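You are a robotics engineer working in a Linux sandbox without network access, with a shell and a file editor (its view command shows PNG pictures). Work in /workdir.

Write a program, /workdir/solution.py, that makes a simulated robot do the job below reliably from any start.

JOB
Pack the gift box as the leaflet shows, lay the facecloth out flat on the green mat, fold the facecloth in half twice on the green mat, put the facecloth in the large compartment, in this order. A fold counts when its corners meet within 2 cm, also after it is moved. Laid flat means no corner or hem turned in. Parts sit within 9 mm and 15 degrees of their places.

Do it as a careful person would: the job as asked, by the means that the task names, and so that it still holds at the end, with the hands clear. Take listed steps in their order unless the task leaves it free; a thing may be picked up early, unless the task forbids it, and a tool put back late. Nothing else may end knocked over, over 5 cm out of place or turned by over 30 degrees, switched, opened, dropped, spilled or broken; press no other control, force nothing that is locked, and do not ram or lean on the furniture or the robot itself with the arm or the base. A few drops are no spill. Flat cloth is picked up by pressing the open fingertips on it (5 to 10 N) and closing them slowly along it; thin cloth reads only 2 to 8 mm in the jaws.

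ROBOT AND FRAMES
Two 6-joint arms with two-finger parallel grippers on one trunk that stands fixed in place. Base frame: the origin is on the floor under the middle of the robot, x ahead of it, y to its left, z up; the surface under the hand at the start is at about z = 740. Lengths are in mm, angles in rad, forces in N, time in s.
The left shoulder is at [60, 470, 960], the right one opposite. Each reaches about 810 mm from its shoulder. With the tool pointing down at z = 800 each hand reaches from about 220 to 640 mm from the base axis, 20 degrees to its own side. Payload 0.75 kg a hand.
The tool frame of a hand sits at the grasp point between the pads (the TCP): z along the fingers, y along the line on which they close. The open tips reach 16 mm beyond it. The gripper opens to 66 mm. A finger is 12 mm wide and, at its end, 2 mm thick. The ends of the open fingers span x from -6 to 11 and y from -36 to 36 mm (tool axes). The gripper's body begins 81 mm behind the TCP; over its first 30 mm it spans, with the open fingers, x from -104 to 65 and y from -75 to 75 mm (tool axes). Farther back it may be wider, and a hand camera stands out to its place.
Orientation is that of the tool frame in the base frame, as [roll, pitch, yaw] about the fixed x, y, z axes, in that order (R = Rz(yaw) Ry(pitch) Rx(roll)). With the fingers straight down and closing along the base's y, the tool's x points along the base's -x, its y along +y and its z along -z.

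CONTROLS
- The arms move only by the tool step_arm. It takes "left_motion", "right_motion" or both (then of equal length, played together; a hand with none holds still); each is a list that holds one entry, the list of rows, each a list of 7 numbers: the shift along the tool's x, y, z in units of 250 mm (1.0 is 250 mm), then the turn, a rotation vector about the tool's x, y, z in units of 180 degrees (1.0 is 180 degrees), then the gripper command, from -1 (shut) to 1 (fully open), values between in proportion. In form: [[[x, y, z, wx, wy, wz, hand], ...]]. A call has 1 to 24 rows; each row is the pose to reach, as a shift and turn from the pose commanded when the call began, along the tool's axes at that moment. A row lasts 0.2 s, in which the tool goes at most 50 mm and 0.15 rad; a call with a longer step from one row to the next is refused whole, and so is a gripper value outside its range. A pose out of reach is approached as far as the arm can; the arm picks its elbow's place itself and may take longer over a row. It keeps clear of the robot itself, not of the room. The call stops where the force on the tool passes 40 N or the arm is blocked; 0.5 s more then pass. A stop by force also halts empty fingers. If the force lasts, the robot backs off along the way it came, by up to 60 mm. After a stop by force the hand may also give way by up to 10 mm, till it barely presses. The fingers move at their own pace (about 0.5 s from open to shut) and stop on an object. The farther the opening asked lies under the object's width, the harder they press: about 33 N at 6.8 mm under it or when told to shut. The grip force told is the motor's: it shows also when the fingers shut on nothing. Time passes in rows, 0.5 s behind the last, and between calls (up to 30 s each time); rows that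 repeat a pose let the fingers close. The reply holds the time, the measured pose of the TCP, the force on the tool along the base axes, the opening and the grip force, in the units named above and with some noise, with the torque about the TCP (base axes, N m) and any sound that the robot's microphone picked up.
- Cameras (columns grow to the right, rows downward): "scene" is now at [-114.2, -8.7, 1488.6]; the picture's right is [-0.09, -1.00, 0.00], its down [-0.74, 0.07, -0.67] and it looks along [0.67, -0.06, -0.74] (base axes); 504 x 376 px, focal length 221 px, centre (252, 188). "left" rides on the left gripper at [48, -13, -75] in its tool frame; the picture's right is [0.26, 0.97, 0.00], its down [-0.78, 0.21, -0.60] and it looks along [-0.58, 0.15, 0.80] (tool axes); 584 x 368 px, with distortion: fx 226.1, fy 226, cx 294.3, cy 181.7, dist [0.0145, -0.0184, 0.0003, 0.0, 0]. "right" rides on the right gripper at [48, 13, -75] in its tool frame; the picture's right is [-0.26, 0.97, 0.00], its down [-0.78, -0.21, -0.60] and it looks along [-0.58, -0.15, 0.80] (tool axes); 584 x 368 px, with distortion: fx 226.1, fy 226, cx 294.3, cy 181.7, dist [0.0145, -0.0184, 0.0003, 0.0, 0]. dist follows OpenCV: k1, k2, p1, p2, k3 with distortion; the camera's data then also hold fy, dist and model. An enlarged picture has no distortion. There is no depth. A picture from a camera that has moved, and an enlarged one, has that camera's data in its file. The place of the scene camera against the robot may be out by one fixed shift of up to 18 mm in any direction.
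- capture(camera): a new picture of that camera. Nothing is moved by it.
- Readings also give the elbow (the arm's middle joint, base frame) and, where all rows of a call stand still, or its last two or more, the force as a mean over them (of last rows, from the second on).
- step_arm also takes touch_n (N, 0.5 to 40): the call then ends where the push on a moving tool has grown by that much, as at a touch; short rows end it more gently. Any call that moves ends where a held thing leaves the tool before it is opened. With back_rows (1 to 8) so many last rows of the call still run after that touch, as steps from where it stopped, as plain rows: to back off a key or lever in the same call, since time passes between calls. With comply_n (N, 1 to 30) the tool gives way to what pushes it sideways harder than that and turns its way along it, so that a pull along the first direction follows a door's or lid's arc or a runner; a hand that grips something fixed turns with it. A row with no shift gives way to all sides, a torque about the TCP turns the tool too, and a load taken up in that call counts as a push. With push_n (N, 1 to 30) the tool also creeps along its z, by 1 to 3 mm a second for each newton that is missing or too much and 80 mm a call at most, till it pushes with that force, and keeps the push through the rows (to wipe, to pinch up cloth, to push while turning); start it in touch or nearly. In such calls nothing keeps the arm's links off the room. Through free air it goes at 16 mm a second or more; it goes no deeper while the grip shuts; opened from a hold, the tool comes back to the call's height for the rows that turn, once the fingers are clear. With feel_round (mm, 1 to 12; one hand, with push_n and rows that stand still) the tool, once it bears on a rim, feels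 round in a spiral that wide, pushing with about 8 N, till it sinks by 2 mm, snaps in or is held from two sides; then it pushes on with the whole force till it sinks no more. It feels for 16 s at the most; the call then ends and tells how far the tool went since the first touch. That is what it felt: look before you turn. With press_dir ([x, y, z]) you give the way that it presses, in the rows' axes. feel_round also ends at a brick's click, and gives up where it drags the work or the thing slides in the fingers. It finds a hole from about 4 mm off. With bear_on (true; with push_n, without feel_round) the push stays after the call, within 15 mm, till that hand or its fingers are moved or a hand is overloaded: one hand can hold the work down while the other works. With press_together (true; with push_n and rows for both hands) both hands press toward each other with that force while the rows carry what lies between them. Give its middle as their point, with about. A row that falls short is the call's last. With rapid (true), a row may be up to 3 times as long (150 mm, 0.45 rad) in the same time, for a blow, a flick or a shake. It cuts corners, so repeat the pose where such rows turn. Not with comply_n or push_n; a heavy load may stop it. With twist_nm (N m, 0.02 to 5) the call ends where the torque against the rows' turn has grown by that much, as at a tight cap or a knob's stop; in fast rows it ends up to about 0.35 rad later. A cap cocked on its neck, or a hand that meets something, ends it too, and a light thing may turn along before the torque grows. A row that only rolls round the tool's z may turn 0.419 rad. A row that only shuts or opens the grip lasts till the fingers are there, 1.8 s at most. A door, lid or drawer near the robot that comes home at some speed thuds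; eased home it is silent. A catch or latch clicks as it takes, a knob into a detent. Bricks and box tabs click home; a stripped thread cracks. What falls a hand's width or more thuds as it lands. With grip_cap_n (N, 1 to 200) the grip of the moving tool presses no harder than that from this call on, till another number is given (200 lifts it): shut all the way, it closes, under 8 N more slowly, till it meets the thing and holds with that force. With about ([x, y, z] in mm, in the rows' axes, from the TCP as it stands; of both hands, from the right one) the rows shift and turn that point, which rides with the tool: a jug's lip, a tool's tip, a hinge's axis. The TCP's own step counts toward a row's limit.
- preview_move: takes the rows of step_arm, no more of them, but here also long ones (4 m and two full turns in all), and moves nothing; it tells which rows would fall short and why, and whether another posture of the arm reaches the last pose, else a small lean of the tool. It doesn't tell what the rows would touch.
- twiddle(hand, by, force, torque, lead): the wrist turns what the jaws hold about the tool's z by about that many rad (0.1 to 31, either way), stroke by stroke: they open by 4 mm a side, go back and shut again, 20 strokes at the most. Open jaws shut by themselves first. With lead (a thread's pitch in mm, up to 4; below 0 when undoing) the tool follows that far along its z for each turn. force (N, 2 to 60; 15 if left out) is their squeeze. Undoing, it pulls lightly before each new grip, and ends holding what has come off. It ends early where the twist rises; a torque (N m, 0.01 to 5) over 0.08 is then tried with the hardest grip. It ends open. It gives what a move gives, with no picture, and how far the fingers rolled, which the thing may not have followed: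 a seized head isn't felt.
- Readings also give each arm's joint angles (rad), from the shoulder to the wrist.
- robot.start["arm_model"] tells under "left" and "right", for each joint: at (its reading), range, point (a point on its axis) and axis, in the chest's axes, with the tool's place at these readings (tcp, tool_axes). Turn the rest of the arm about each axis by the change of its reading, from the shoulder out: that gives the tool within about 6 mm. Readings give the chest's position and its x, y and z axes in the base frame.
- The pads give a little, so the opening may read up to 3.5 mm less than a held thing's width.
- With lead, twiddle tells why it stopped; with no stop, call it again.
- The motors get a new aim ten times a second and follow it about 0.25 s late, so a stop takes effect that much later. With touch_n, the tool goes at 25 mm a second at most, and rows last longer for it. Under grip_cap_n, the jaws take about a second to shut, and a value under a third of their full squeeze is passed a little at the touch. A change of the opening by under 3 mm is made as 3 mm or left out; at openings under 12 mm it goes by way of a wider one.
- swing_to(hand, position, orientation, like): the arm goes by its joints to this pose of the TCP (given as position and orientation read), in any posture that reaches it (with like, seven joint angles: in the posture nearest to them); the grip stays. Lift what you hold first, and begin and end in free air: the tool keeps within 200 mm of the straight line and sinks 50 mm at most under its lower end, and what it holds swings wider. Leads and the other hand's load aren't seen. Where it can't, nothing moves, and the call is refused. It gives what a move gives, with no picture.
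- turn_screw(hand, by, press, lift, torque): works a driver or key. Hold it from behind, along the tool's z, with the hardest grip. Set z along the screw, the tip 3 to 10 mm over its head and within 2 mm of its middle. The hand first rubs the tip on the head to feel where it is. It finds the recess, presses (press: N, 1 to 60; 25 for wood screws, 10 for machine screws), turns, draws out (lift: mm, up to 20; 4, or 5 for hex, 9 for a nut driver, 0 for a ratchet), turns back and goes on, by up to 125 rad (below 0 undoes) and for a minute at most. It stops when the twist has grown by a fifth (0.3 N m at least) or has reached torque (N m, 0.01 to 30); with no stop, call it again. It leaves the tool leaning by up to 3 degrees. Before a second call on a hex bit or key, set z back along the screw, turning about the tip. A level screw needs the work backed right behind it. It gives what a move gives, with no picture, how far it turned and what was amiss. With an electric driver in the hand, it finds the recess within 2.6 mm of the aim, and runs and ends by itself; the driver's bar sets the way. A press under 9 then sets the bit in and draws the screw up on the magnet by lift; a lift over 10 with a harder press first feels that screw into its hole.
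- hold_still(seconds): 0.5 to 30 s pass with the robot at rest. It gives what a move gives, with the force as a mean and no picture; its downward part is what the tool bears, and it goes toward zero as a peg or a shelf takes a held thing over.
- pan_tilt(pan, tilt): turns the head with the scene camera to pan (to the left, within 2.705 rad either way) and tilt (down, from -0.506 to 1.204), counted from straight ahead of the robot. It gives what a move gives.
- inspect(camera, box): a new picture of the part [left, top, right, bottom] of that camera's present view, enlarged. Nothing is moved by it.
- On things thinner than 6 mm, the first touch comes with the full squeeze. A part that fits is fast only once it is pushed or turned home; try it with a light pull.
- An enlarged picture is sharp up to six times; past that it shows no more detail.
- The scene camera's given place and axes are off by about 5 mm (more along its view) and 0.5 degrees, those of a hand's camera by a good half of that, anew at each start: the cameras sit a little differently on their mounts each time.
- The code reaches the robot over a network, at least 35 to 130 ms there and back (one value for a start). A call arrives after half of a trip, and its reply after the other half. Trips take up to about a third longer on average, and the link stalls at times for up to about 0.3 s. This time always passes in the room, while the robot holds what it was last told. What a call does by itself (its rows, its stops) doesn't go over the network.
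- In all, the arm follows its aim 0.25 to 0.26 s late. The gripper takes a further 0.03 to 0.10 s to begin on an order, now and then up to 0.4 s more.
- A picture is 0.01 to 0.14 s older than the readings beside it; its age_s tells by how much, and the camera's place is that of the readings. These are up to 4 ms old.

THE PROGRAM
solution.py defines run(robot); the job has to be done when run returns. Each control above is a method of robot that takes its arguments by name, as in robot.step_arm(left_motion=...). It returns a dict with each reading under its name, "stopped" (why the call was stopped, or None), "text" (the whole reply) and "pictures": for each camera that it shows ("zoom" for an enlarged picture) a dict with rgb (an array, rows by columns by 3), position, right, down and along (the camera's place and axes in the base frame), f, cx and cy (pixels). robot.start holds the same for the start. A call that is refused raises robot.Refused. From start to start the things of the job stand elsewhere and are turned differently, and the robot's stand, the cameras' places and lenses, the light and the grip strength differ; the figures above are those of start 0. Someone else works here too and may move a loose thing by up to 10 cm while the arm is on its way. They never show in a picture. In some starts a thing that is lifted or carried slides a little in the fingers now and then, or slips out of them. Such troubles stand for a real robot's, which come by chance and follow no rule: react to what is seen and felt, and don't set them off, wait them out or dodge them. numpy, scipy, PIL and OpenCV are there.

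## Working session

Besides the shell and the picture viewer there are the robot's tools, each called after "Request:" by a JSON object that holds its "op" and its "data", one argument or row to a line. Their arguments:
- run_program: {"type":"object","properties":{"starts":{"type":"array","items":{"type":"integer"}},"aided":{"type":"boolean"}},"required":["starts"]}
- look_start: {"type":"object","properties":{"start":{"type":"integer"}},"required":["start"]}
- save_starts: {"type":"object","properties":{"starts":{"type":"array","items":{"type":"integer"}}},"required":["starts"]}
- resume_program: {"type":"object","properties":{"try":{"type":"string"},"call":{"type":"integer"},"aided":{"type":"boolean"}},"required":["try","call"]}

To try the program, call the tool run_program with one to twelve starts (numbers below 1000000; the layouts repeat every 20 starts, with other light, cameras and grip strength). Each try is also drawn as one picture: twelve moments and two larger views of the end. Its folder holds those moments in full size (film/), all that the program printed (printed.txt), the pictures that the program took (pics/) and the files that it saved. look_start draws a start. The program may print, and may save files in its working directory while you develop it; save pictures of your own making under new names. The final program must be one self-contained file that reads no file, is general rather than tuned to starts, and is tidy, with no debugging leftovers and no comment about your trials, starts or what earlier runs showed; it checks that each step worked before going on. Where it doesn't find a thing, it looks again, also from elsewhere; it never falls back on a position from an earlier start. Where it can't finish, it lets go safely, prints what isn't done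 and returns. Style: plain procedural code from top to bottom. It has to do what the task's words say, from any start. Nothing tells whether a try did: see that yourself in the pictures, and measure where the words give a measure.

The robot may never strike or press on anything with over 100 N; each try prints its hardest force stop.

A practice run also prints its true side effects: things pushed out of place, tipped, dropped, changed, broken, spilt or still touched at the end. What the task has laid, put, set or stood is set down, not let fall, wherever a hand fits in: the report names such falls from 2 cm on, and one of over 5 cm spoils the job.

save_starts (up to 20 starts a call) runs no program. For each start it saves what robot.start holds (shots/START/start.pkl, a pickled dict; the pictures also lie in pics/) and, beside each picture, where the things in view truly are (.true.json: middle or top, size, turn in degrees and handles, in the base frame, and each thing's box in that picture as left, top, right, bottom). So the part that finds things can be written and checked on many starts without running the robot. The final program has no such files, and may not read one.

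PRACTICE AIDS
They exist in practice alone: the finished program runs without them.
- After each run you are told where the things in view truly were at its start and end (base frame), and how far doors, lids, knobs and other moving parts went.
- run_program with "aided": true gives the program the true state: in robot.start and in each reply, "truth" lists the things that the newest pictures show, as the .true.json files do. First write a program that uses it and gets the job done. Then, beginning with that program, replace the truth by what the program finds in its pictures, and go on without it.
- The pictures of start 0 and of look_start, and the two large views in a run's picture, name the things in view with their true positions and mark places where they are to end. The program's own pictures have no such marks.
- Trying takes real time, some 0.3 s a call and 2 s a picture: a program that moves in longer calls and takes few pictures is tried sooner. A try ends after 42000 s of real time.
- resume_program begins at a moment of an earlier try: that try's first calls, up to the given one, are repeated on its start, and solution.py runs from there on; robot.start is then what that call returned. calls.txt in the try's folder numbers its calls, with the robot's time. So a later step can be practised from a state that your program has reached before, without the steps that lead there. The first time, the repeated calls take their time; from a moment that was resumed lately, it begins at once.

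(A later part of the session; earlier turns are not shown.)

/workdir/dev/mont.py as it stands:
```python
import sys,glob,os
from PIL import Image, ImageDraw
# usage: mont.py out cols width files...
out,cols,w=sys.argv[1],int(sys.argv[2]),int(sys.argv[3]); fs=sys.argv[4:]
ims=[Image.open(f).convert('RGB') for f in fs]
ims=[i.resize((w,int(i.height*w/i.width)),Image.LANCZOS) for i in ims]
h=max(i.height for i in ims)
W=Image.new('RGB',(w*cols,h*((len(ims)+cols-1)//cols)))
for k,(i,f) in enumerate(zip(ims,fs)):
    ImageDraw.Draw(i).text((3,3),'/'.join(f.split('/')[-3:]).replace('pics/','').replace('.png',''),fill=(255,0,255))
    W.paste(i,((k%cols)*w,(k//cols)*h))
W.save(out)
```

```bash
cd /workdir; for s in 0 1 5 11; do cut -c1-200 runs/007_start$s/log.txt | grep -v -E "CKPT|gauge"; done; python3 dev/mont.py v/a.png 4 480 $(for s in 0 1 5 11; do ls runs/007_start$s/pics/*.png | tail -n 4; done)
```

```text
[38 69s 58r] calib 0.19825787183937715
[40 71s 60r] cloth start [[404, 137, 756], [464, 83, 746], [479, 138, 767], [337, -16, 747]] sides [81, 61, 210, 168] 0.21
[43 80s 67r] low left aim [ 350.8   -4.1  767.  -139.1    0.     0. ] err [ 0.1 -0.1  2.5] F [-2.1, 2.8, 5.1] w 35.1 0.2
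[44 88s 97r] shut left aim [ 353.1   -7.3  766.8 -138.8    0.3   -0.3] err [0. 0. 0.] F [-4.6, 7.9, 7.0] w 6.6 9.7
[44 88s 97r] cloth  [[403, 137, 756], [464, 83, 746], [479, 128, 751], [343, -23, 747]] sides [82, 48, 203, 171] 0.2
[45 92s 110r] hang left aim [ 349.7  -27.1 1167.4  -60.    16.6  -28.5] err [-0.   7.8  3.2] F [-4.5, 9.0, -6.6] w 3.3 32.9
[48 97s 124r] cloth strip [[282, 152, 747], [377, 82, 754], [278, 250, 758], [431, 306, 861]] sides [117, 195, 192, 242] 0.38
[51 106s 147r] low right aim [378.   96.5 768.1  84.8   1.9  20.9] err [-0.9 -0.1 -1.3] F [-5.5, -9.9, 4.4] w 45.0 0.1
[52 109s 158r] shut right aim [384.2 103.7 768.2  85.3   2.9  22.4] err [0. 0. 0.] F [-8.1, -13.1, 9.3] w 1.8 28.4
[52 109s 158r] cloth  [[282, 152, 747], [380, 86, 753], [279, 250, 757], [430, 307, 860]] sides [117, 192, 191, 242] 0.37
[57 115s 178r] st left aim [444.8 330.9 987.9 -90.    0.  -30. ] err [-1.5 -4.9  1.2] F [-4.5, -2.6, -1.1] w 3.0 32.5
[57 115s 178r] st right aim [453.2 -35.  987.9  85.    2.6  29.9] err [-5.7  6.9 -0. ] F [-0.4, 2.7, 2.1] w 1.8 28.2
[58 115s 178r] cloth tent [[447, 155, 826], [454, -40, 964], [420, 204, 854], [469, 297, 982]] sides [239, 271, 165, 212] 0.26
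[63 126s 197r] cloth tri [[386, 150, 747], [338, 24, 748], [349, 204, 753], [290, 279, 779]] sides [135, 180, 99, 164] 0.32
[64 128s 197r] end
[38 68s 57r] calib 0.26182977063979324
[40 71s 59r] cloth start [[408, 135, 747], [527, 94, 746], [502, 154, 763], [432, -42, 747]] sides [126, 67, 208, 179] 0.24
[40 71s 59r] Traceback (most recent call last):
  File "solution.py", line 796, in run
    experiment(begin(robot))
    ~~~~~~~~~~^^^^^^^^^^^^^^
  File "solution.py", line 838, in experiment
    pinch('left',pinch_pose('left',c[k]+18*d,bearing(d)+90),36); cloth_log()
    ~~~~~^^^^^^^^^^^^^^^^^^^^^^^^^^^^^^^^^^^^^^^^^^^^^^^^^^^^^^
  File "solution.py", line 824, in pinch
    go(hand, [shifted(pose, (approach + 40) * UP), shifted(pose, approach * UP)], width); settle(hand, within=3, tries=1)
              ~~~~~~~^^^^^^^^^^^^^^^^^^^^^^^^^^^^
  File "solution.py", line 93, in shifted
    return np.r_[pose[:3] + np.asarray(shift, float), pose[3:]]
                 ~~~~^^^^
TypeError: 'NoneType' object is not subscriptable

[40 71s 59r] end
[38 68s 57r] calib 0.1842179435089582
[40 70s 58r] cloth start [[410, 220, 760], [450, 154, 746], [483, 193, 764], [284, 96, 751]] sides [78, 54, 222, 177] 0.22
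[42 75s 63r] low left aim [301.1 102.6 767.   21.8   0.    0. ] err [ 0.6 -1.1 -1.6] F [0.2, -1.3, 2.3] w 36.3 0.0
[43 88s 105r] shut left aim [301.5 104.  761.8  22.    0.1   0.1] err [0. 0. 0.] F [-1.8, 4.7, 9.2] w 3.4 5.4
[43 88s 105r] cloth  [[410, 220, 759], [450, 154, 746], [484, 193, 763], [288, 99, 753]] sides [78, 54, 218, 172] 0.21
[44 92s 117r] hang left aim [ 342.2  105.1 1169.8  -60.     5.5   -7.1] err [-7.   2.5  5.6] F [-5.0, 7.2, -5.9] w 3.1 4.5
[47 97s 128r] cloth strip [[338, 222, 764], [365, 89, 770], [339, 303, 748], [400, 442, 884]] sides [136, 217, 204, 258] 0.39
[50 106s 151r] low right aim [367.1 103.3 768.1  83.3   2.4  20.9] err [-0.7 -0.3 -2. ] F [-2.1, -3.0, 2.4] w 43.7 2.0
[51 114s 182r] shut right aim [366.  110.  761.1  83.3   2.7  21.9] err [0. 0. 0.] F [-3.4, -3.4, 8.3] w 6.5 3.9
[51 114s 182r] cloth  [[338, 221, 764], [367, 89, 749], [339, 303, 748], [398, 442, 881]] sides [136, 216, 201, 257] 0.36
[56 121s 200r] st left aim [458.5 461.7 987.9 -90.    0.  -30. ] err [0.7 1.3 0.2] F [-7.2, -2.2, -1.9] w 2.8 3.9
[56 121s 200r] st right aim [441.5  93.8 986.1  85.    9.3  39.9] err [ 0.5 -1.5 -3.9] F [1.9, 2.3, 2.3] w 3.7 31.9
[57 121s 201r] cloth tent [[459, 233, 853], [446, 77, 963], [455, 292, 794], [462, 473, 974]] sides [191, 274, 255, 269] 0.24
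[63 134s 222r] cloth tri [[403, 234, 753], [265, 87, 759], [412, 288, 747], [288, 477, 754]] sides [202, 249, 226, 269] 0.46
[64 135s 223r] end
[38 69s 58r] calib 0.33934351285265646
[40 71s 60r] cloth start [[400, 159, 758], [444, 90, 746], [499, 20, 747], [294, 35, 747]] sides [83, 89, 206, 163] 0.28
[42 77s 65r] low left aim [311.3  40.9 767.   18.3   0.    0. ] err [-0.4 -0.7  2.7] F [0.4, -1.1, 4.5] w 35.0 0.1
[43 85s 100r] shut left aim [311.4  37.2 767.6  18.3   0.2  -0.6] err [0. 0. 0.] F [-4.0, 6.3, 7.8] w 5.7 5.1
[43 85s 100r] cloth  [[401, 158, 758], [444, 90, 746], [495, 12, 747], [297, 32, 746]] sides [81, 93, 199, 163] 0.26
[44 89s 114r] hang left aim [ 356.1  -30.8 1166.9  -60.    18.3  -31. ] err [-3.1  1.4  4.5] F [-6.5, 8.6, -6.9] w 3.0 33.2
[47 94s 126r] cloth strip [[395, 81, 747], [391, -4, 778], [398, 185, 747], [425, 325, 832]] sides [91, 192, 166, 260] 0.36
[51 103s 152r] low right aim [392.2  15.5 767.   87.3   0.    0. ] err [-0.2 -1.8  0.8] F [-2.4, -4.8, 1.7] w 44.1 0.1
[52 111s 178r] shut right aim [392.6  19.9 759.9  87.5   0.6   0.9] err [0. 0. 0.] F [-0.2, -1.0, 8.0] w 0.0 18.2
[52 111s 178r] cloth  [[396, 81, 747], [391, -13, 748], [398, 185, 747], [424, 326, 830]] sides [94, 198, 166, 260] 0.36
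[54 112s 185r] STOP step_arm stopped in row 2 (right hand): the held thing left the tool; the commanded pose is now the measured one
[57 118s 195r] st left aim [455.8 325.5 987.9 -90.    0.  -30. ] err [ 1.4  0.5 -0.3] F [-4.9, 0.2, -0.6] w 3.0 33.2
[57 118s 195r] st right aim [460.1 -40.5 987.9  85.    2.6  29.9] err [ 0.8 -1.9 -0.7] F [1.0, 0.5, 2.6] w 0.0 17.9
[58 118s 196r] cloth tent [[415, 270, 743], [381, 130, 755], [461, 355, 791], [508, 331, 958]] sides [145, 242, 175, 242] 0.27
[63 129s 216r] cloth tri [[415, 273, 747], [378, 134, 751], [452, 365, 759], [300, 352, 771]] sides [144, 243, 153, 142] 0.4
[64 130s 217r] end
```

View /workdir/v/a.png

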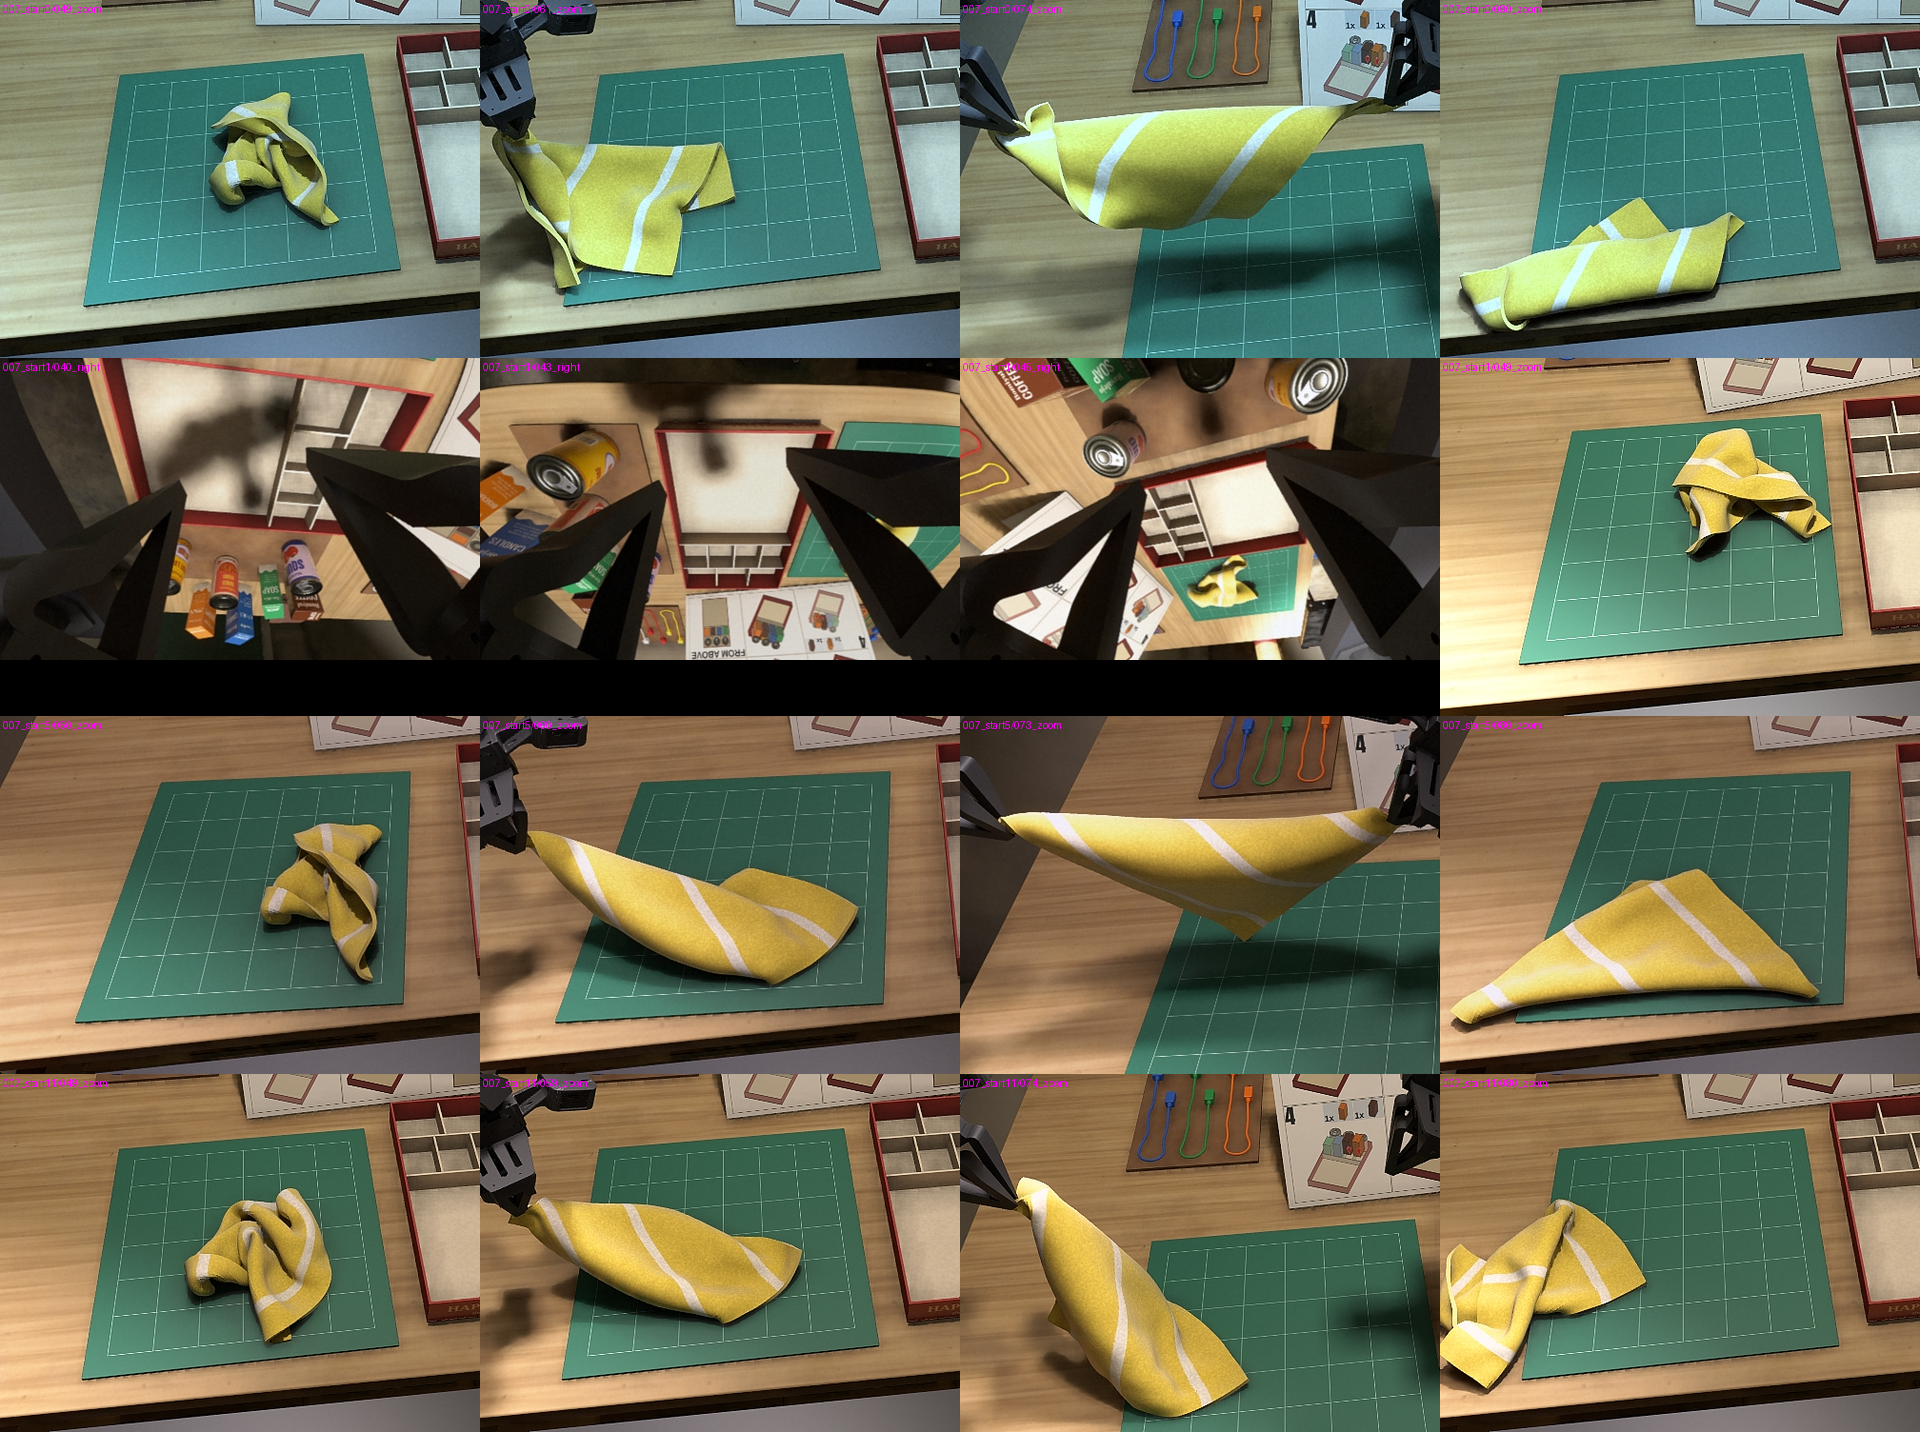

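```bash
cd /workdir; ls dev runs; wc dev/*.py; cat dev/b.sh
```

```text
dev:
b.sh
e1.py
e2.py
e3.py
fric0.py
fric1.py
fric2.py
harness.py
kin0.py
lib0.py
m0_core.py
m1_vision.py
m2_calib.py
mont.py
off.py
pnp0.py
t1.py
t2.py
t3.py
t4.py
x1.py
x_common.py

runs:
002_start0
003_start0
004_start0
004_start13
004_start18
004_start9
005_start0
005_start13
006_start0
006_start1
006_start11
006_start5
007_start0
007_start1
007_start11
007_start5
   24    44  1040 dev/e1.py
   16    44  1450 dev/e2.py
   22    69  1649 dev/e3.py
   19    51   932 dev/fric0.py
   18    70  1234 dev/fric1.py
   21    76  1136 dev/fric2.py
   76   422  3855 dev/harness.py
   31    91  2033 dev/kin0.py
   82   300  4145 dev/lib0.py
  315  1670 13394 dev/m0_core.py
  185  1072  8475 dev/m1_vision.py
  224  1405 11254 dev/m2_calib.py
   12    39   579 dev/mont.py
    9    24   347 dev/off.py
   61   165  3468 dev/pnp0.py
   13    31   755 dev/t1.py
   17    57  1001 dev/t2.py
   38   123  2237 dev/t3.py
   39   106  1970 dev/t4.py
   21    56  1454 dev/x1.py
   32   230  1813 dev/x_common.py
 1275  6145 64221 total
#!/bin/bash
# build dev solution: modules + harness + experiment file
cd /workdir; cat dev/m[0-9]_*.py dev/harness.py "$@" > solution.py; python3 -m py_compile solution.py && date
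```

```bash
cd /workdir; cat dev/m0_core.py dev/m1_vision.py
```

```text
"""Pack the gift box, then flatten the facecloth, fold it twice and put it in the box.

Lengths are in mm, in a frame in which the table top lies at z = TABLE.  A hand pose is
[x, y, z, yaw, lean_x, lean_y] (degrees): the tool points down, is turned by yaw about the
vertical, and its fingers then lean toward (lean_x, lean_y).
"""
import itertools

import cv2
import numpy as np
from scipy import ndimage
from scipy.optimize import least_squares, linear_sum_assignment

TABLE = 740.0
TIP = 16.0                                  # the fingertips reach this far beyond the TCP
FINGER = [(16, (-6, 6), 2), (-20, (-9, 13), 17), (-50, (-13, 20), 34), (-68, (-14, 20), 40)]   # z, x span, thickness
ROW_SHIFT, ROW_TURN = 49.0, 0.145             # the most that one row may do
HANDS = ('left', 'right')
MIRROR = {'left': -1.0, 'right': 1.0}       # sense of the waist and roll joints
JOINTS = [0, 1, 3, 4, 5, 6]                 # the readings that belong to real joints
PARK = {'left': [250, 480, 1080, 0, 0, 0], 'right': [230, -600, 1080, 0, 0, 0]}
DOWN = np.diag([-1.0, 1.0, -1.0])
UP = np.array([0.0, 0.0, 1.0])

S = {}                                      # the robot, and all that has been measured


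# ---------------------------------------------------------------- geometry

def vec(*values):
    return np.array(values, float)


def norm(v):
    return float(np.linalg.norm(v))


def unit(v):
    v = np.asarray(v, float)
    return v / (np.linalg.norm(v, axis=-1, keepdims=True) + 1e-12)


def rot(rotation_vector):
    return cv2.Rodrigues(np.asarray(rotation_vector, float))[0]


def rotvec(matrix):
    return cv2.Rodrigues(np.ascontiguousarray(matrix[:3, :3]))[0].ravel()


def rot_y(angle):
    c, s = np.cos(angle), np.sin(angle)
    return np.array([[c, 0, s], [0, 1, 0], [-s, 0, c]])


def rot_z(angle):
    c, s = np.cos(angle), np.sin(angle)
    return np.array([[c, -s, 0], [s, c, 0], [0, 0, 1]])


def frame(rotation, position):
    matrix = np.eye(4)
    matrix[:3, :3], matrix[:3, 3] = rotation, position
    return matrix


def flat_frame(x, y, z, yaw):
    return frame(rot_z(np.radians(yaw)), (x, y, z))


def carry(matrix, points):
    return np.asarray(points, float) @ matrix[:3, :3].T + matrix[:3, 3]


def wrap(degrees, period=360.0):
    return (degrees + period / 2) % period - period / 2


def bearing(v):
    return float(np.degrees(np.arctan2(v[1], v[0])))


def heading(degrees):
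    return vec(np.cos(np.radians(degrees)), np.sin(np.radians(degrees)), 0)


def pose_at(point, yaw=0.0, lean=0.0, toward=None):
    """A hand pose whose fingers lean toward the bearing `toward` (the yaw, if not given)."""
    return np.r_[point, yaw, lean * heading(yaw if toward is None else toward)[:2]]


def shifted(pose, shift):
    return np.r_[pose[:3] + np.asarray(shift, float), pose[3:]]


def pose_frame(pose):
    lean = rot(np.radians([pose[5], -pose[4], 0]))
    return frame(lean @ rot_z(np.radians(pose[3])) @ DOWN, pose[:3])


def frame_pose(hand, matrix):
    """The hand pose of a tool frame, with the yaw on the branch that the wrist can turn to."""
    fingers = matrix[:3, 2]
    lean = np.degrees(np.arccos(np.clip(-fingers[2], -1, 1))) * unit(fingers[:2])
    yaw = bearing(-(rot(np.radians([lean[1], -lean[0], 0])).T @ matrix[:3, 0]))
    outward = bearing(matrix[:3, 3] - S['shoulder'][hand])
    return np.r_[matrix[:3, 3], outward + wrap(yaw - outward), lean]


# ---------------------------------------------------------------- the arms

def model_tool(hand, q):
    """The tool frame that the robot itself reckons from the joint angles q."""
    upper, bend, fore, palm = S['links']
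    waist = rot_z(MIRROR[hand] * q[0])
    forearm = waist @ rot_y(q[1] + q[2])
    tool = forearm @ rot_z(MIRROR[hand] * q[3]) @ rot_y(q[4]) @ rot_z(MIRROR[hand] * q[5])
    wrist = S['shoulder'][hand] + upper * (waist @ rot_y(q[1] + bend))[:, 2] + fore * forearm[:, 2]
    return frame(tool, wrist + palm * tool[:, 2])


def model_joints(hand, tool):
    """The inverse of model_tool, or None where the arm is too short."""
    upper, bend, fore, palm = S['links']
    wrist = tool[:3, 3] - palm * tool[:3, 2] - S['shoulder'][hand]
    span = norm(wrist)
    if span > upper + fore - 0.5:
        return None
    waist = np.arctan2(wrist[1], wrist[0])
    lift = np.arccos(wrist[2] / span) - np.arccos((upper ** 2 + span ** 2 - fore ** 2) / (2 * upper * span))
    elbow = np.arccos((span ** 2 - upper ** 2 - fore ** 2) / (2 * upper * fore))
    rest = (rot_z(waist) @ rot_y(lift + elbow)).T @ tool[:3, :3]
    roll, spin = np.arctan2(rest[1, 2], rest[0, 2]), np.arctan2(rest[2, 1], -rest[2, 0])
    side = MIRROR[hand]
    return vec(side * waist, lift - bend, elbow + bend, side * roll, np.arccos(np.clip(rest[2, 2], -1, 1)), side * spin)


def true_tool(hand, q, errors=None):
    """Where the tool truly is, given the arm's calibrated joint offsets and mounting."""
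    errors = S['errors'][hand] if errors is None else errors
    return arm_mount(hand, errors) @ model_tool(hand, q + errors[:6])


def arm_mount(hand, errors):
    lean = rot([errors[9], errors[10], 0])
    return frame(lean, S['shoulder'][hand] - lean @ S['shoulder'][hand] + errors[6:9])


def joints_for(hand, pose):
    """The joint readings at which the tool truly stands at this pose, or None."""
    errors = S['errors'][hand]
    q = model_joints(hand, np.linalg.inv(arm_mount(hand, errors)) @ pose_frame(pose))
    return None if q is None else q - errors[:6]


def reachable(hand, pose):
    """Whether the pose keeps the arm short of full stretch, of its joint limits and of a straight wrist."""
    q = joints_for(hand, pose)
    if q is None or abs(pose[3] - bearing(pose[:3] - S['shoulder'][hand])) > 175:
        return False
    low, high = S['limits'][hand]
    return bool(np.all(q > low + 0.1) and np.all(q < high - 0.06) and q[2] > 0.5 and q[4] > 0.2)


def read_tool(hand):
    roll, pitch, yaw = S['reply'][hand + '_orientation']
    return frame(rot_z(yaw) @ rot_y(pitch) @ rot([roll, 0, 0]), S['reply'][hand + '_position'])


def read_joints(hand):
    q = model_joints(hand, read_tool(hand))
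    return np.array(S['reply'][hand + '_joint angles'])[JOINTS] if q is None else q


def tool_now(hand):
    return true_tool(hand, read_joints(hand))


def opening(hand):
    return S['reply'][hand + '_grip_width']


def joint_lead(hand, q):
    """How far the command must run ahead of each soft joint to make up for sag and friction."""
    upper, bend, fore, palm = S['links']
    elbow_arm = (fore * np.sin(q[1] + q[2]) + palm / 2 * np.sin(q[1] + q[2] + q[4])) / 1000
    shoulder_arm = elbow_arm + upper * np.sin(q[1] + bend) / 1000
    sag = vec(0, 2 - 44 * shoulder_arm, -36 * elbow_arm, 0, 0, 0)
    friction = vec(4.5, 1 + 25 * shoulder_arm, 10, 3.5, 3.5, 5.5)
    return (sag + friction * S['sliding'][hand]) / 1000 + S['trim'][hand]


def start_robot(robot):
    model = robot.start['arm_model']
    points, at = np.array(model['left']['point']), model['left']['at']
    upper = points[3] - points[1]
    S.update(robot=robot, reply=robot.start, scene_error=np.zeros(6))
    S['links'] = (norm(upper), np.arccos(upper[2] / norm(upper)) - at[1],
                  norm(points[5] - points[3]), norm(model['left']['tcp'] - points[5]))
    for key in ('shoulder', 'limits', 'errors', 'trim', 'sliding', 'command', 'unsure', 'aim', 'width', 'camera'):
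        S[key] = {}
    for hand in HANDS:
        S['shoulder'][hand] = np.add(model[hand]['point'][1], robot.start['chest position'])
        S['limits'][hand] = np.array(model[hand]['range'])[JOINTS].T
        S['errors'][hand], S['trim'][hand], S['sliding'][hand] = np.zeros(17), np.zeros(6), np.zeros(6)
        S['command'][hand], S['unsure'][hand], S['width'][hand] = read_tool(hand), True, 66.0
        S['aim'][hand] = frame_pose(hand, tool_now(hand))
        S['camera'][hand] = np.linalg.inv(read_tool(hand)) @ told_camera(robot.start['pictures'][hand])


def pin_command(hand):
    """Rows are relative to the commanded pose, which a stop leaves in doubt: command it outright."""
    q = read_joints(hand)
    S['trim'][hand] = np.zeros(6)
    tool = model_tool(hand, q + joint_lead(hand, q))
    angles = [np.arctan2(tool[2, 1], tool[2, 2]), -np.arcsin(tool[2, 0]), np.arctan2(tool[1, 0], tool[0, 0])]
    try:
        S['reply'] = S['robot'].swing_to(hand=hand, position=tool[:3, 3].tolist(), orientation=np.array(angles).tolist(),
                                         like=S['reply'][hand + '_joint angles'])
    except S['robot'].Refused:
        return
    S['command'][hand], S['unsure'][hand] = tool, bool(S['reply']['stopped'])


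def command_frames(hand, poses):
    """The tool frames to command so that the arm truly passes through these poses."""
    frames, last = [S['command'][hand]], read_joints(hand)
    for pose in poses:
        while (q := joints_for(hand, pose)) is None:
            pose = shifted(pose, 3 * unit(S['shoulder'][hand] - pose[:3]))
        S['sliding'][hand] = np.clip(S['sliding'][hand] + (q - last) / 0.001, -1, 1)
        step = np.linalg.inv(frames[-1]) @ model_tool(hand, q + joint_lead(hand, q))
        share = 1 / max(1, norm(step[:3, 3]) / ROW_SHIFT, norm(rotvec(step)) / ROW_TURN)
        frames.append(frames[-1] @ frame(rot(share * rotvec(step)), share * step[:3, 3]))
        last = q
    return frames[1:]


def play(paths, widths, **options):
    """One step_arm call through a pose and an opening per row.  True if nothing stopped it."""
    frames = {hand: command_frames(hand, poses) for hand, poses in paths.items()}
    for hand in paths:
        steps = [np.linalg.inv(S['command'][hand]) @ tool for tool in frames[hand]]
        options[hand + '_motion'] = [[[*(step[:3, 3] / 250).tolist(), *(rotvec(step) / np.pi).tolist(), float(width / 33 - 1)]
                                      for step, width in zip(steps, widths[hand])]]
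    S['reply'] = S['robot'].step_arm(**options)
    stopped = S['reply']['stopped']
    for hand in paths:
        astray = norm(read_tool(hand)[:3, 3] - frames[hand][-1][:3, 3]) > 60
        S['command'][hand], S['aim'][hand], S['width'][hand] = frames[hand][-1], paths[hand][-1], widths[hand][-1]
        if stopped or astray or 'push_n' in options:
            S['command'][hand], S['aim'][hand] = read_tool(hand), frame_pose(hand, tool_now(hand))
            S['unsure'][hand] = True
    return not stopped


def move(routes, widths=None, step=30.0, turn=6.0, rest=0, **options):
    """Take the hands together along straight legs through their waypoints (one or a list each).

    `step` and `turn` are the most that a row may do; `widths` are the openings to reach meanwhile.
    """
    routes = {hand: np.atleast_2d(np.array(route, float)) for hand, route in routes.items()}
    for hand in routes:
        if S['unsure'][hand] and S['aim'][hand][2] > TABLE + 190:
            pin_command(hand)
    paths = {hand: [S['aim'][hand]] for hand in routes}
    for leg in range(max(map(len, routes.values()))):
        spans = {hand: route[min(leg, len(route) - 1)] - paths[hand][-1] for hand, route in routes.items()}
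        rows = int(np.ceil(max(max(norm(d[:3]) / step, norm(d[3:]) / turn, 0.5) for d in spans.values())))
        for hand, span in spans.items():
            paths[hand] += [paths[hand][-1] + span * (row + 1) / rows for row in range(rows)]
    jaws = {hand: np.linspace(S['width'][hand], (widths or {}).get(hand, S['width'][hand]), len(path)) for hand, path in paths.items()}
    paths = {hand: path[1:] + path[-1:] * rest for hand, path in paths.items()}
    jaws = {hand: [*jaw[1:], *[jaw[-1]] * rest] for hand, jaw in jaws.items()}
    total = len(next(iter(paths.values())))
    for rows in np.array_split(np.arange(total), int(np.ceil(total / 24))):
        part = slice(rows[0], rows[-1] + 1)
        if not play({h: paths[h][part] for h in paths}, {h: jaws[h][part] for h in paths}, **options):
            return False
    return True


def go(hand, route, width=None, **options):
    return move({hand: route}, None if width is None else {hand: width}, **options)


def settle(*hands, within=1.0, tries=3):
    """Correct hands in free air until they stand within so many mm of their aims."""
    for attempt in range(tries + 1):
        late = []
        for hand in hands:
            gap = np.linalg.inv(tool_now(hand)) @ pose_frame(S['aim'][hand])
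            S['trim'][hand] += np.clip(joints_for(hand, S['aim'][hand]) - read_joints(hand), -0.03, 0.03) * abs(S['sliding'][hand])
            if max(norm(gap[:3, 3]), 80 * norm(rotvec(gap))) > within:
                late.append(hand)
        if not late or attempt == tries:
            return
        move({hand: S['aim'][hand] for hand in hands})


def set_jaws(widths, rows=1, **options):
    """Open or shut hands where they stand, over so many rows."""
    paths = {hand: [S['aim'][hand]] * (rows + 1) for hand in widths}
    return play(paths, {hand: [*np.linspace(S['width'][hand], width, rows + 1)[1:], width] for hand, width in widths.items()}, **options)


def park(*hands):
    """Raise the hands, then take them out of the head camera's view of the table."""
    routes = {}
    for hand in hands:
        raised = S['aim'][hand].copy()
        while raised[2] < TABLE + 230 and reachable(hand, shifted(raised, 10 * UP)):
            raised[2] += 10
        routes[hand] = [raised, PARK[hand]]
    move(routes)


# ---------------------------------------------------------------- pictures

def told_camera(picture):
    u, _, vt = np.linalg.svd(np.stack([picture['right'], picture['down'], picture['along']], axis=1))
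    return frame(u @ vt, picture['position'])


def camera_frame(view, errors=None):
    """Where the camera of a view truly was, given the calibrated errors of the head or of its arm."""
    name = view['name']
    if name == 'scene':
        errors = S['scene_error'] if errors is None else errors
        return frame(rot(errors[3:]) @ view['told'][:3, :3], view['told'][:3, 3] + errors[:3])
    errors = S['errors'][name] if errors is None else errors
    return true_tool(name, view['joints'], errors) @ frame(rot(errors[14:]), errors[11:14]) @ S['camera'][name]


def make_view(name, picture):
    view = dict(name=name, rgb=picture['rgb'], told=told_camera(picture), dist=picture.get('dist'),
                focal=vec(picture['f'], picture.get('fy', picture['f'])), centre=vec(picture['cx'], picture['cy']) - 0.5)
    if name != 'scene':
        view['joints'] = model_joints(name, view['told'] @ np.linalg.inv(S['camera'][name]))
        view['width'] = opening(name)
    view['frame'] = camera_frame(view)
    return view


def look(name):
    return make_view(name, S['robot'].capture(camera=name)['pictures'][name])


def look_at(points, margin=20.0):
    """An enlarged picture by the head camera of these points and their surroundings."""
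    whole = S['head']
    whole['frame'] = camera_frame(whole)
    points = np.atleast_2d(points)
    pixels = project(whole, points)
    pad = margin * whole['focal'][0] / norm(points.mean(0) - whole['frame'][:3, 3])
    size = vec(*whole['rgb'].shape[1::-1])
    box = [*np.clip(pixels.min(0) - pad, 0, size - 30), *np.clip(pixels.max(0) + pad, 30, size)]
    return make_view('scene', S['robot'].inspect(camera='scene', box=[int(round(edge)) for edge in box])['pictures']['zoom'])


def project(view, points, camera=None):
    """Pixel coordinates of points; those behind the camera land far outside the picture."""
    camera = view['frame'] if camera is None else camera
    local = (np.asarray(points, float) - camera[:3, 3]) @ camera[:3, :3]
    flat = local[..., :2] / np.maximum(local[..., 2:], 1e-3)
    if view['dist'] is not None:
        k1, k2, p1, p2, k3 = view['dist']
        x, y = np.clip(flat[..., 0], -3, 3), np.clip(flat[..., 1], -3, 3)
        r2 = np.minimum(x * x + y * y, 2.8)
        gain = 1 + r2 * (k1 + r2 * (k2 + r2 * k3))
        flat = np.stack([x * gain + 2 * p1 * x * y + p2 * (r2 + 2 * x * x), y * gain + 2 * p2 * x * y + p1 * (r2 + 2 * y * y)], -1)
    return np.clip(flat * view['focal'] + view['centre'], -5000, 5000)


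def sight_lines(view, pixels):
    """Unit directions from the camera through these pixels."""
    flat = (np.asarray(pixels, float) - view['centre']) / view['focal']
    if view['dist'] is not None:
        flat = cv2.undistortPoints(flat.reshape(-1, 1, 2), np.eye(3), np.array(view['dist'], float)).reshape(flat.shape)
    return unit(np.concatenate([flat, np.ones_like(flat[..., :1])], -1) @ view['frame'][:3, :3].T)


def on_level(view, pixels, z):
    """Where the sight lines through these pixels meet the level z."""
    eye, lines = view['frame'][:3, 3], sight_lines(view, pixels)
    return eye + lines * (z - eye[2]) / lines[..., 2:]


def sample(image, pixels):
    """The image at fractional pixels of any array shape; zero outside it."""
    flat = np.asarray(pixels, np.float32).reshape(-1, 2)
    padded = np.zeros((-(-len(flat) // 1024) * 1024, 2), np.float32)
    padded[:len(flat)] = flat
    values = cv2.remap(np.asarray(image, np.float32), padded.reshape(-1, 1024, 2), None, cv2.INTER_LINEAR)
    return values.reshape(len(padded), -1)[:len(flat)].reshape(np.shape(pixels)[:-1] + image.shape[2:])


def in_picture(view, pixels, border=2):
    return np.all((pixels > border) & (pixels < vec(*view['rgb'].shape[1::-1]) - 1 - border), axis=-1)


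def level_grid(x_range, y_range, z, pitch):
    """Points of a level grid, indexed [x, y]."""
    x, y = np.meshgrid(np.arange(*x_range, pitch), np.arange(*y_range, pitch), indexing='ij')
    return np.stack([x, y, np.full_like(x, z, dtype=float)], -1)


def blur(image, sigma):
    return cv2.GaussianBlur(np.asarray(image, np.float32), (0, 0), sigma)


def along_segments(segments, pitch):
    """Points along the segments, short of their ends, with the direction at each."""
    points, directions = [], []
    for a, b in np.array(segments, float):
        count = max(2, int(norm(b - a) / pitch))
        points += [a + (b - a) * (k + 0.5) / count for k in range(count)]
        directions += [unit(b - a)] * count
    return np.array(points), np.array(directions)


def cross_sections(view, image, points, directions, offsets):
    """The image across the model's edges: pixels, normals and one profile per point."""
    pixels = project(view, points)
    along = unit(project(view, points + directions) - pixels)
    normals = along[:, ::-1] * (-1, 1)
    across = pixels[:, None] + normals[:, None] * offsets[:, None]
    return pixels, normals, sum(sample(image, across + k * along[:, None]) for k in (-1.5, 0, 1.5)) / 3


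def peaks(response, offsets, weights=1.0):
    """Offset and height of the best inner maximum in each row of the response."""
    inner = (response[:, 1:-1] >= response[:, :-2]) & (response[:, 1:-1] > response[:, 2:])
    best = ((response * weights)[:, 1:-1] * inner).argmax(1) + 1
    rows = np.arange(len(best))
    before, top, after = (response[rows, best + k] for k in (-1, 0, 1))
    fraction = np.clip(0.5 * (before - after) / np.minimum(before - 2 * top + after, -1e-9), -1, 1)
    return offsets[best] + fraction * (offsets[1] - offsets[0]), top * inner[rows, best - 1]


def finger_points(width):
    """Corner points of the two fingers in the tool frame, at this opening."""
    shape = vec(*[(x, y + width / 2, z) for z, xs, thick in FINGER for x in xs for y in (0, thick)])
    return shape, shape * (1, -1, 1)


def hull_mask(view, points, grow=0, camera=None):
    mask = np.zeros(view['rgb'].shape[:2], np.uint8)
    outline = cv2.convexHull(np.round(project(view, points, camera) * 8).astype(np.int32))
    cv2.fillConvexPoly(mask, outline, 1, shift=3)
    if grow:
        cv2.polylines(mask, [outline], True, 1, 2 * grow, shift=3)
    return mask > 0


def clear_of_fingers(view):
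    """The pixels that a hand camera's own fingers leave free."""
    clear = np.ones(view['rgb'].shape[:2], bool)
    if view['name'] != 'scene':
        errors = S['errors'][view['name']]
        camera = frame(rot(errors[14:]), errors[11:14]) @ S['camera'][view['name']]
        for finger in finger_points(view['width']):
            clear &= ~hull_mask(view, finger, 10, camera)
    return clear


def log_colour(view, sigma=0.7):
    return np.log(blur(view['rgb'], sigma) + 8)


def greenness(view, sigma=0.7):
    """log(green / red): high on the mat, near zero on wood and cloth, low on the red box."""
    colour = log_colour(view, sigma)
    return colour[..., 1] - colour[..., 0]


def search_places(scorings, centre, reach, yaws, pitch=4.0):
    """Try a model at every place around `centre`; returns scores [yaw, x, y] and the places.

    A scoring is (view, image, model points, weights): the image is summed over the points.
    """
    count = int(reach / pitch)
    scores = np.zeros((len(yaws), 2 * count + 1, 2 * count + 1), np.float32)
    for view, image, points, weights in scorings:
        pad = int(np.hypot(points[:, 0], points[:, 1]).max() / pitch) + 2
        half = (count + pad + 0.5) * pitch
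        for z in np.unique(points[:, 2]):
            grid = level_grid(*[(c - half + pitch / 2, c + half) for c in centre[:2]], z, pitch)
            layer, chosen = sample(image, project(view, grid)), points[:, 2] == z
            for k, yaw in enumerate(yaws):
                cells = np.round(points[chosen] @ rot_z(np.radians(yaw)).T / pitch).astype(int) + pad
                for (i, j, _), weight in zip(cells, weights[chosen]):
                    scores[k] += weight * layer[i:i + 2 * count + 1, j:j + 2 * count + 1]
    offsets = np.arange(-count, count + 1) * pitch
    return scores, (np.asarray(yaws, float), centre[0] + offsets, centre[1] + offsets)


def best_place(scores, axes):
    k, i, j = np.unravel_index(scores.argmax(), scores.shape)
    return vec(axes[1][i], axes[2][j], axes[0][k]), float(scores[k, i, j])
```

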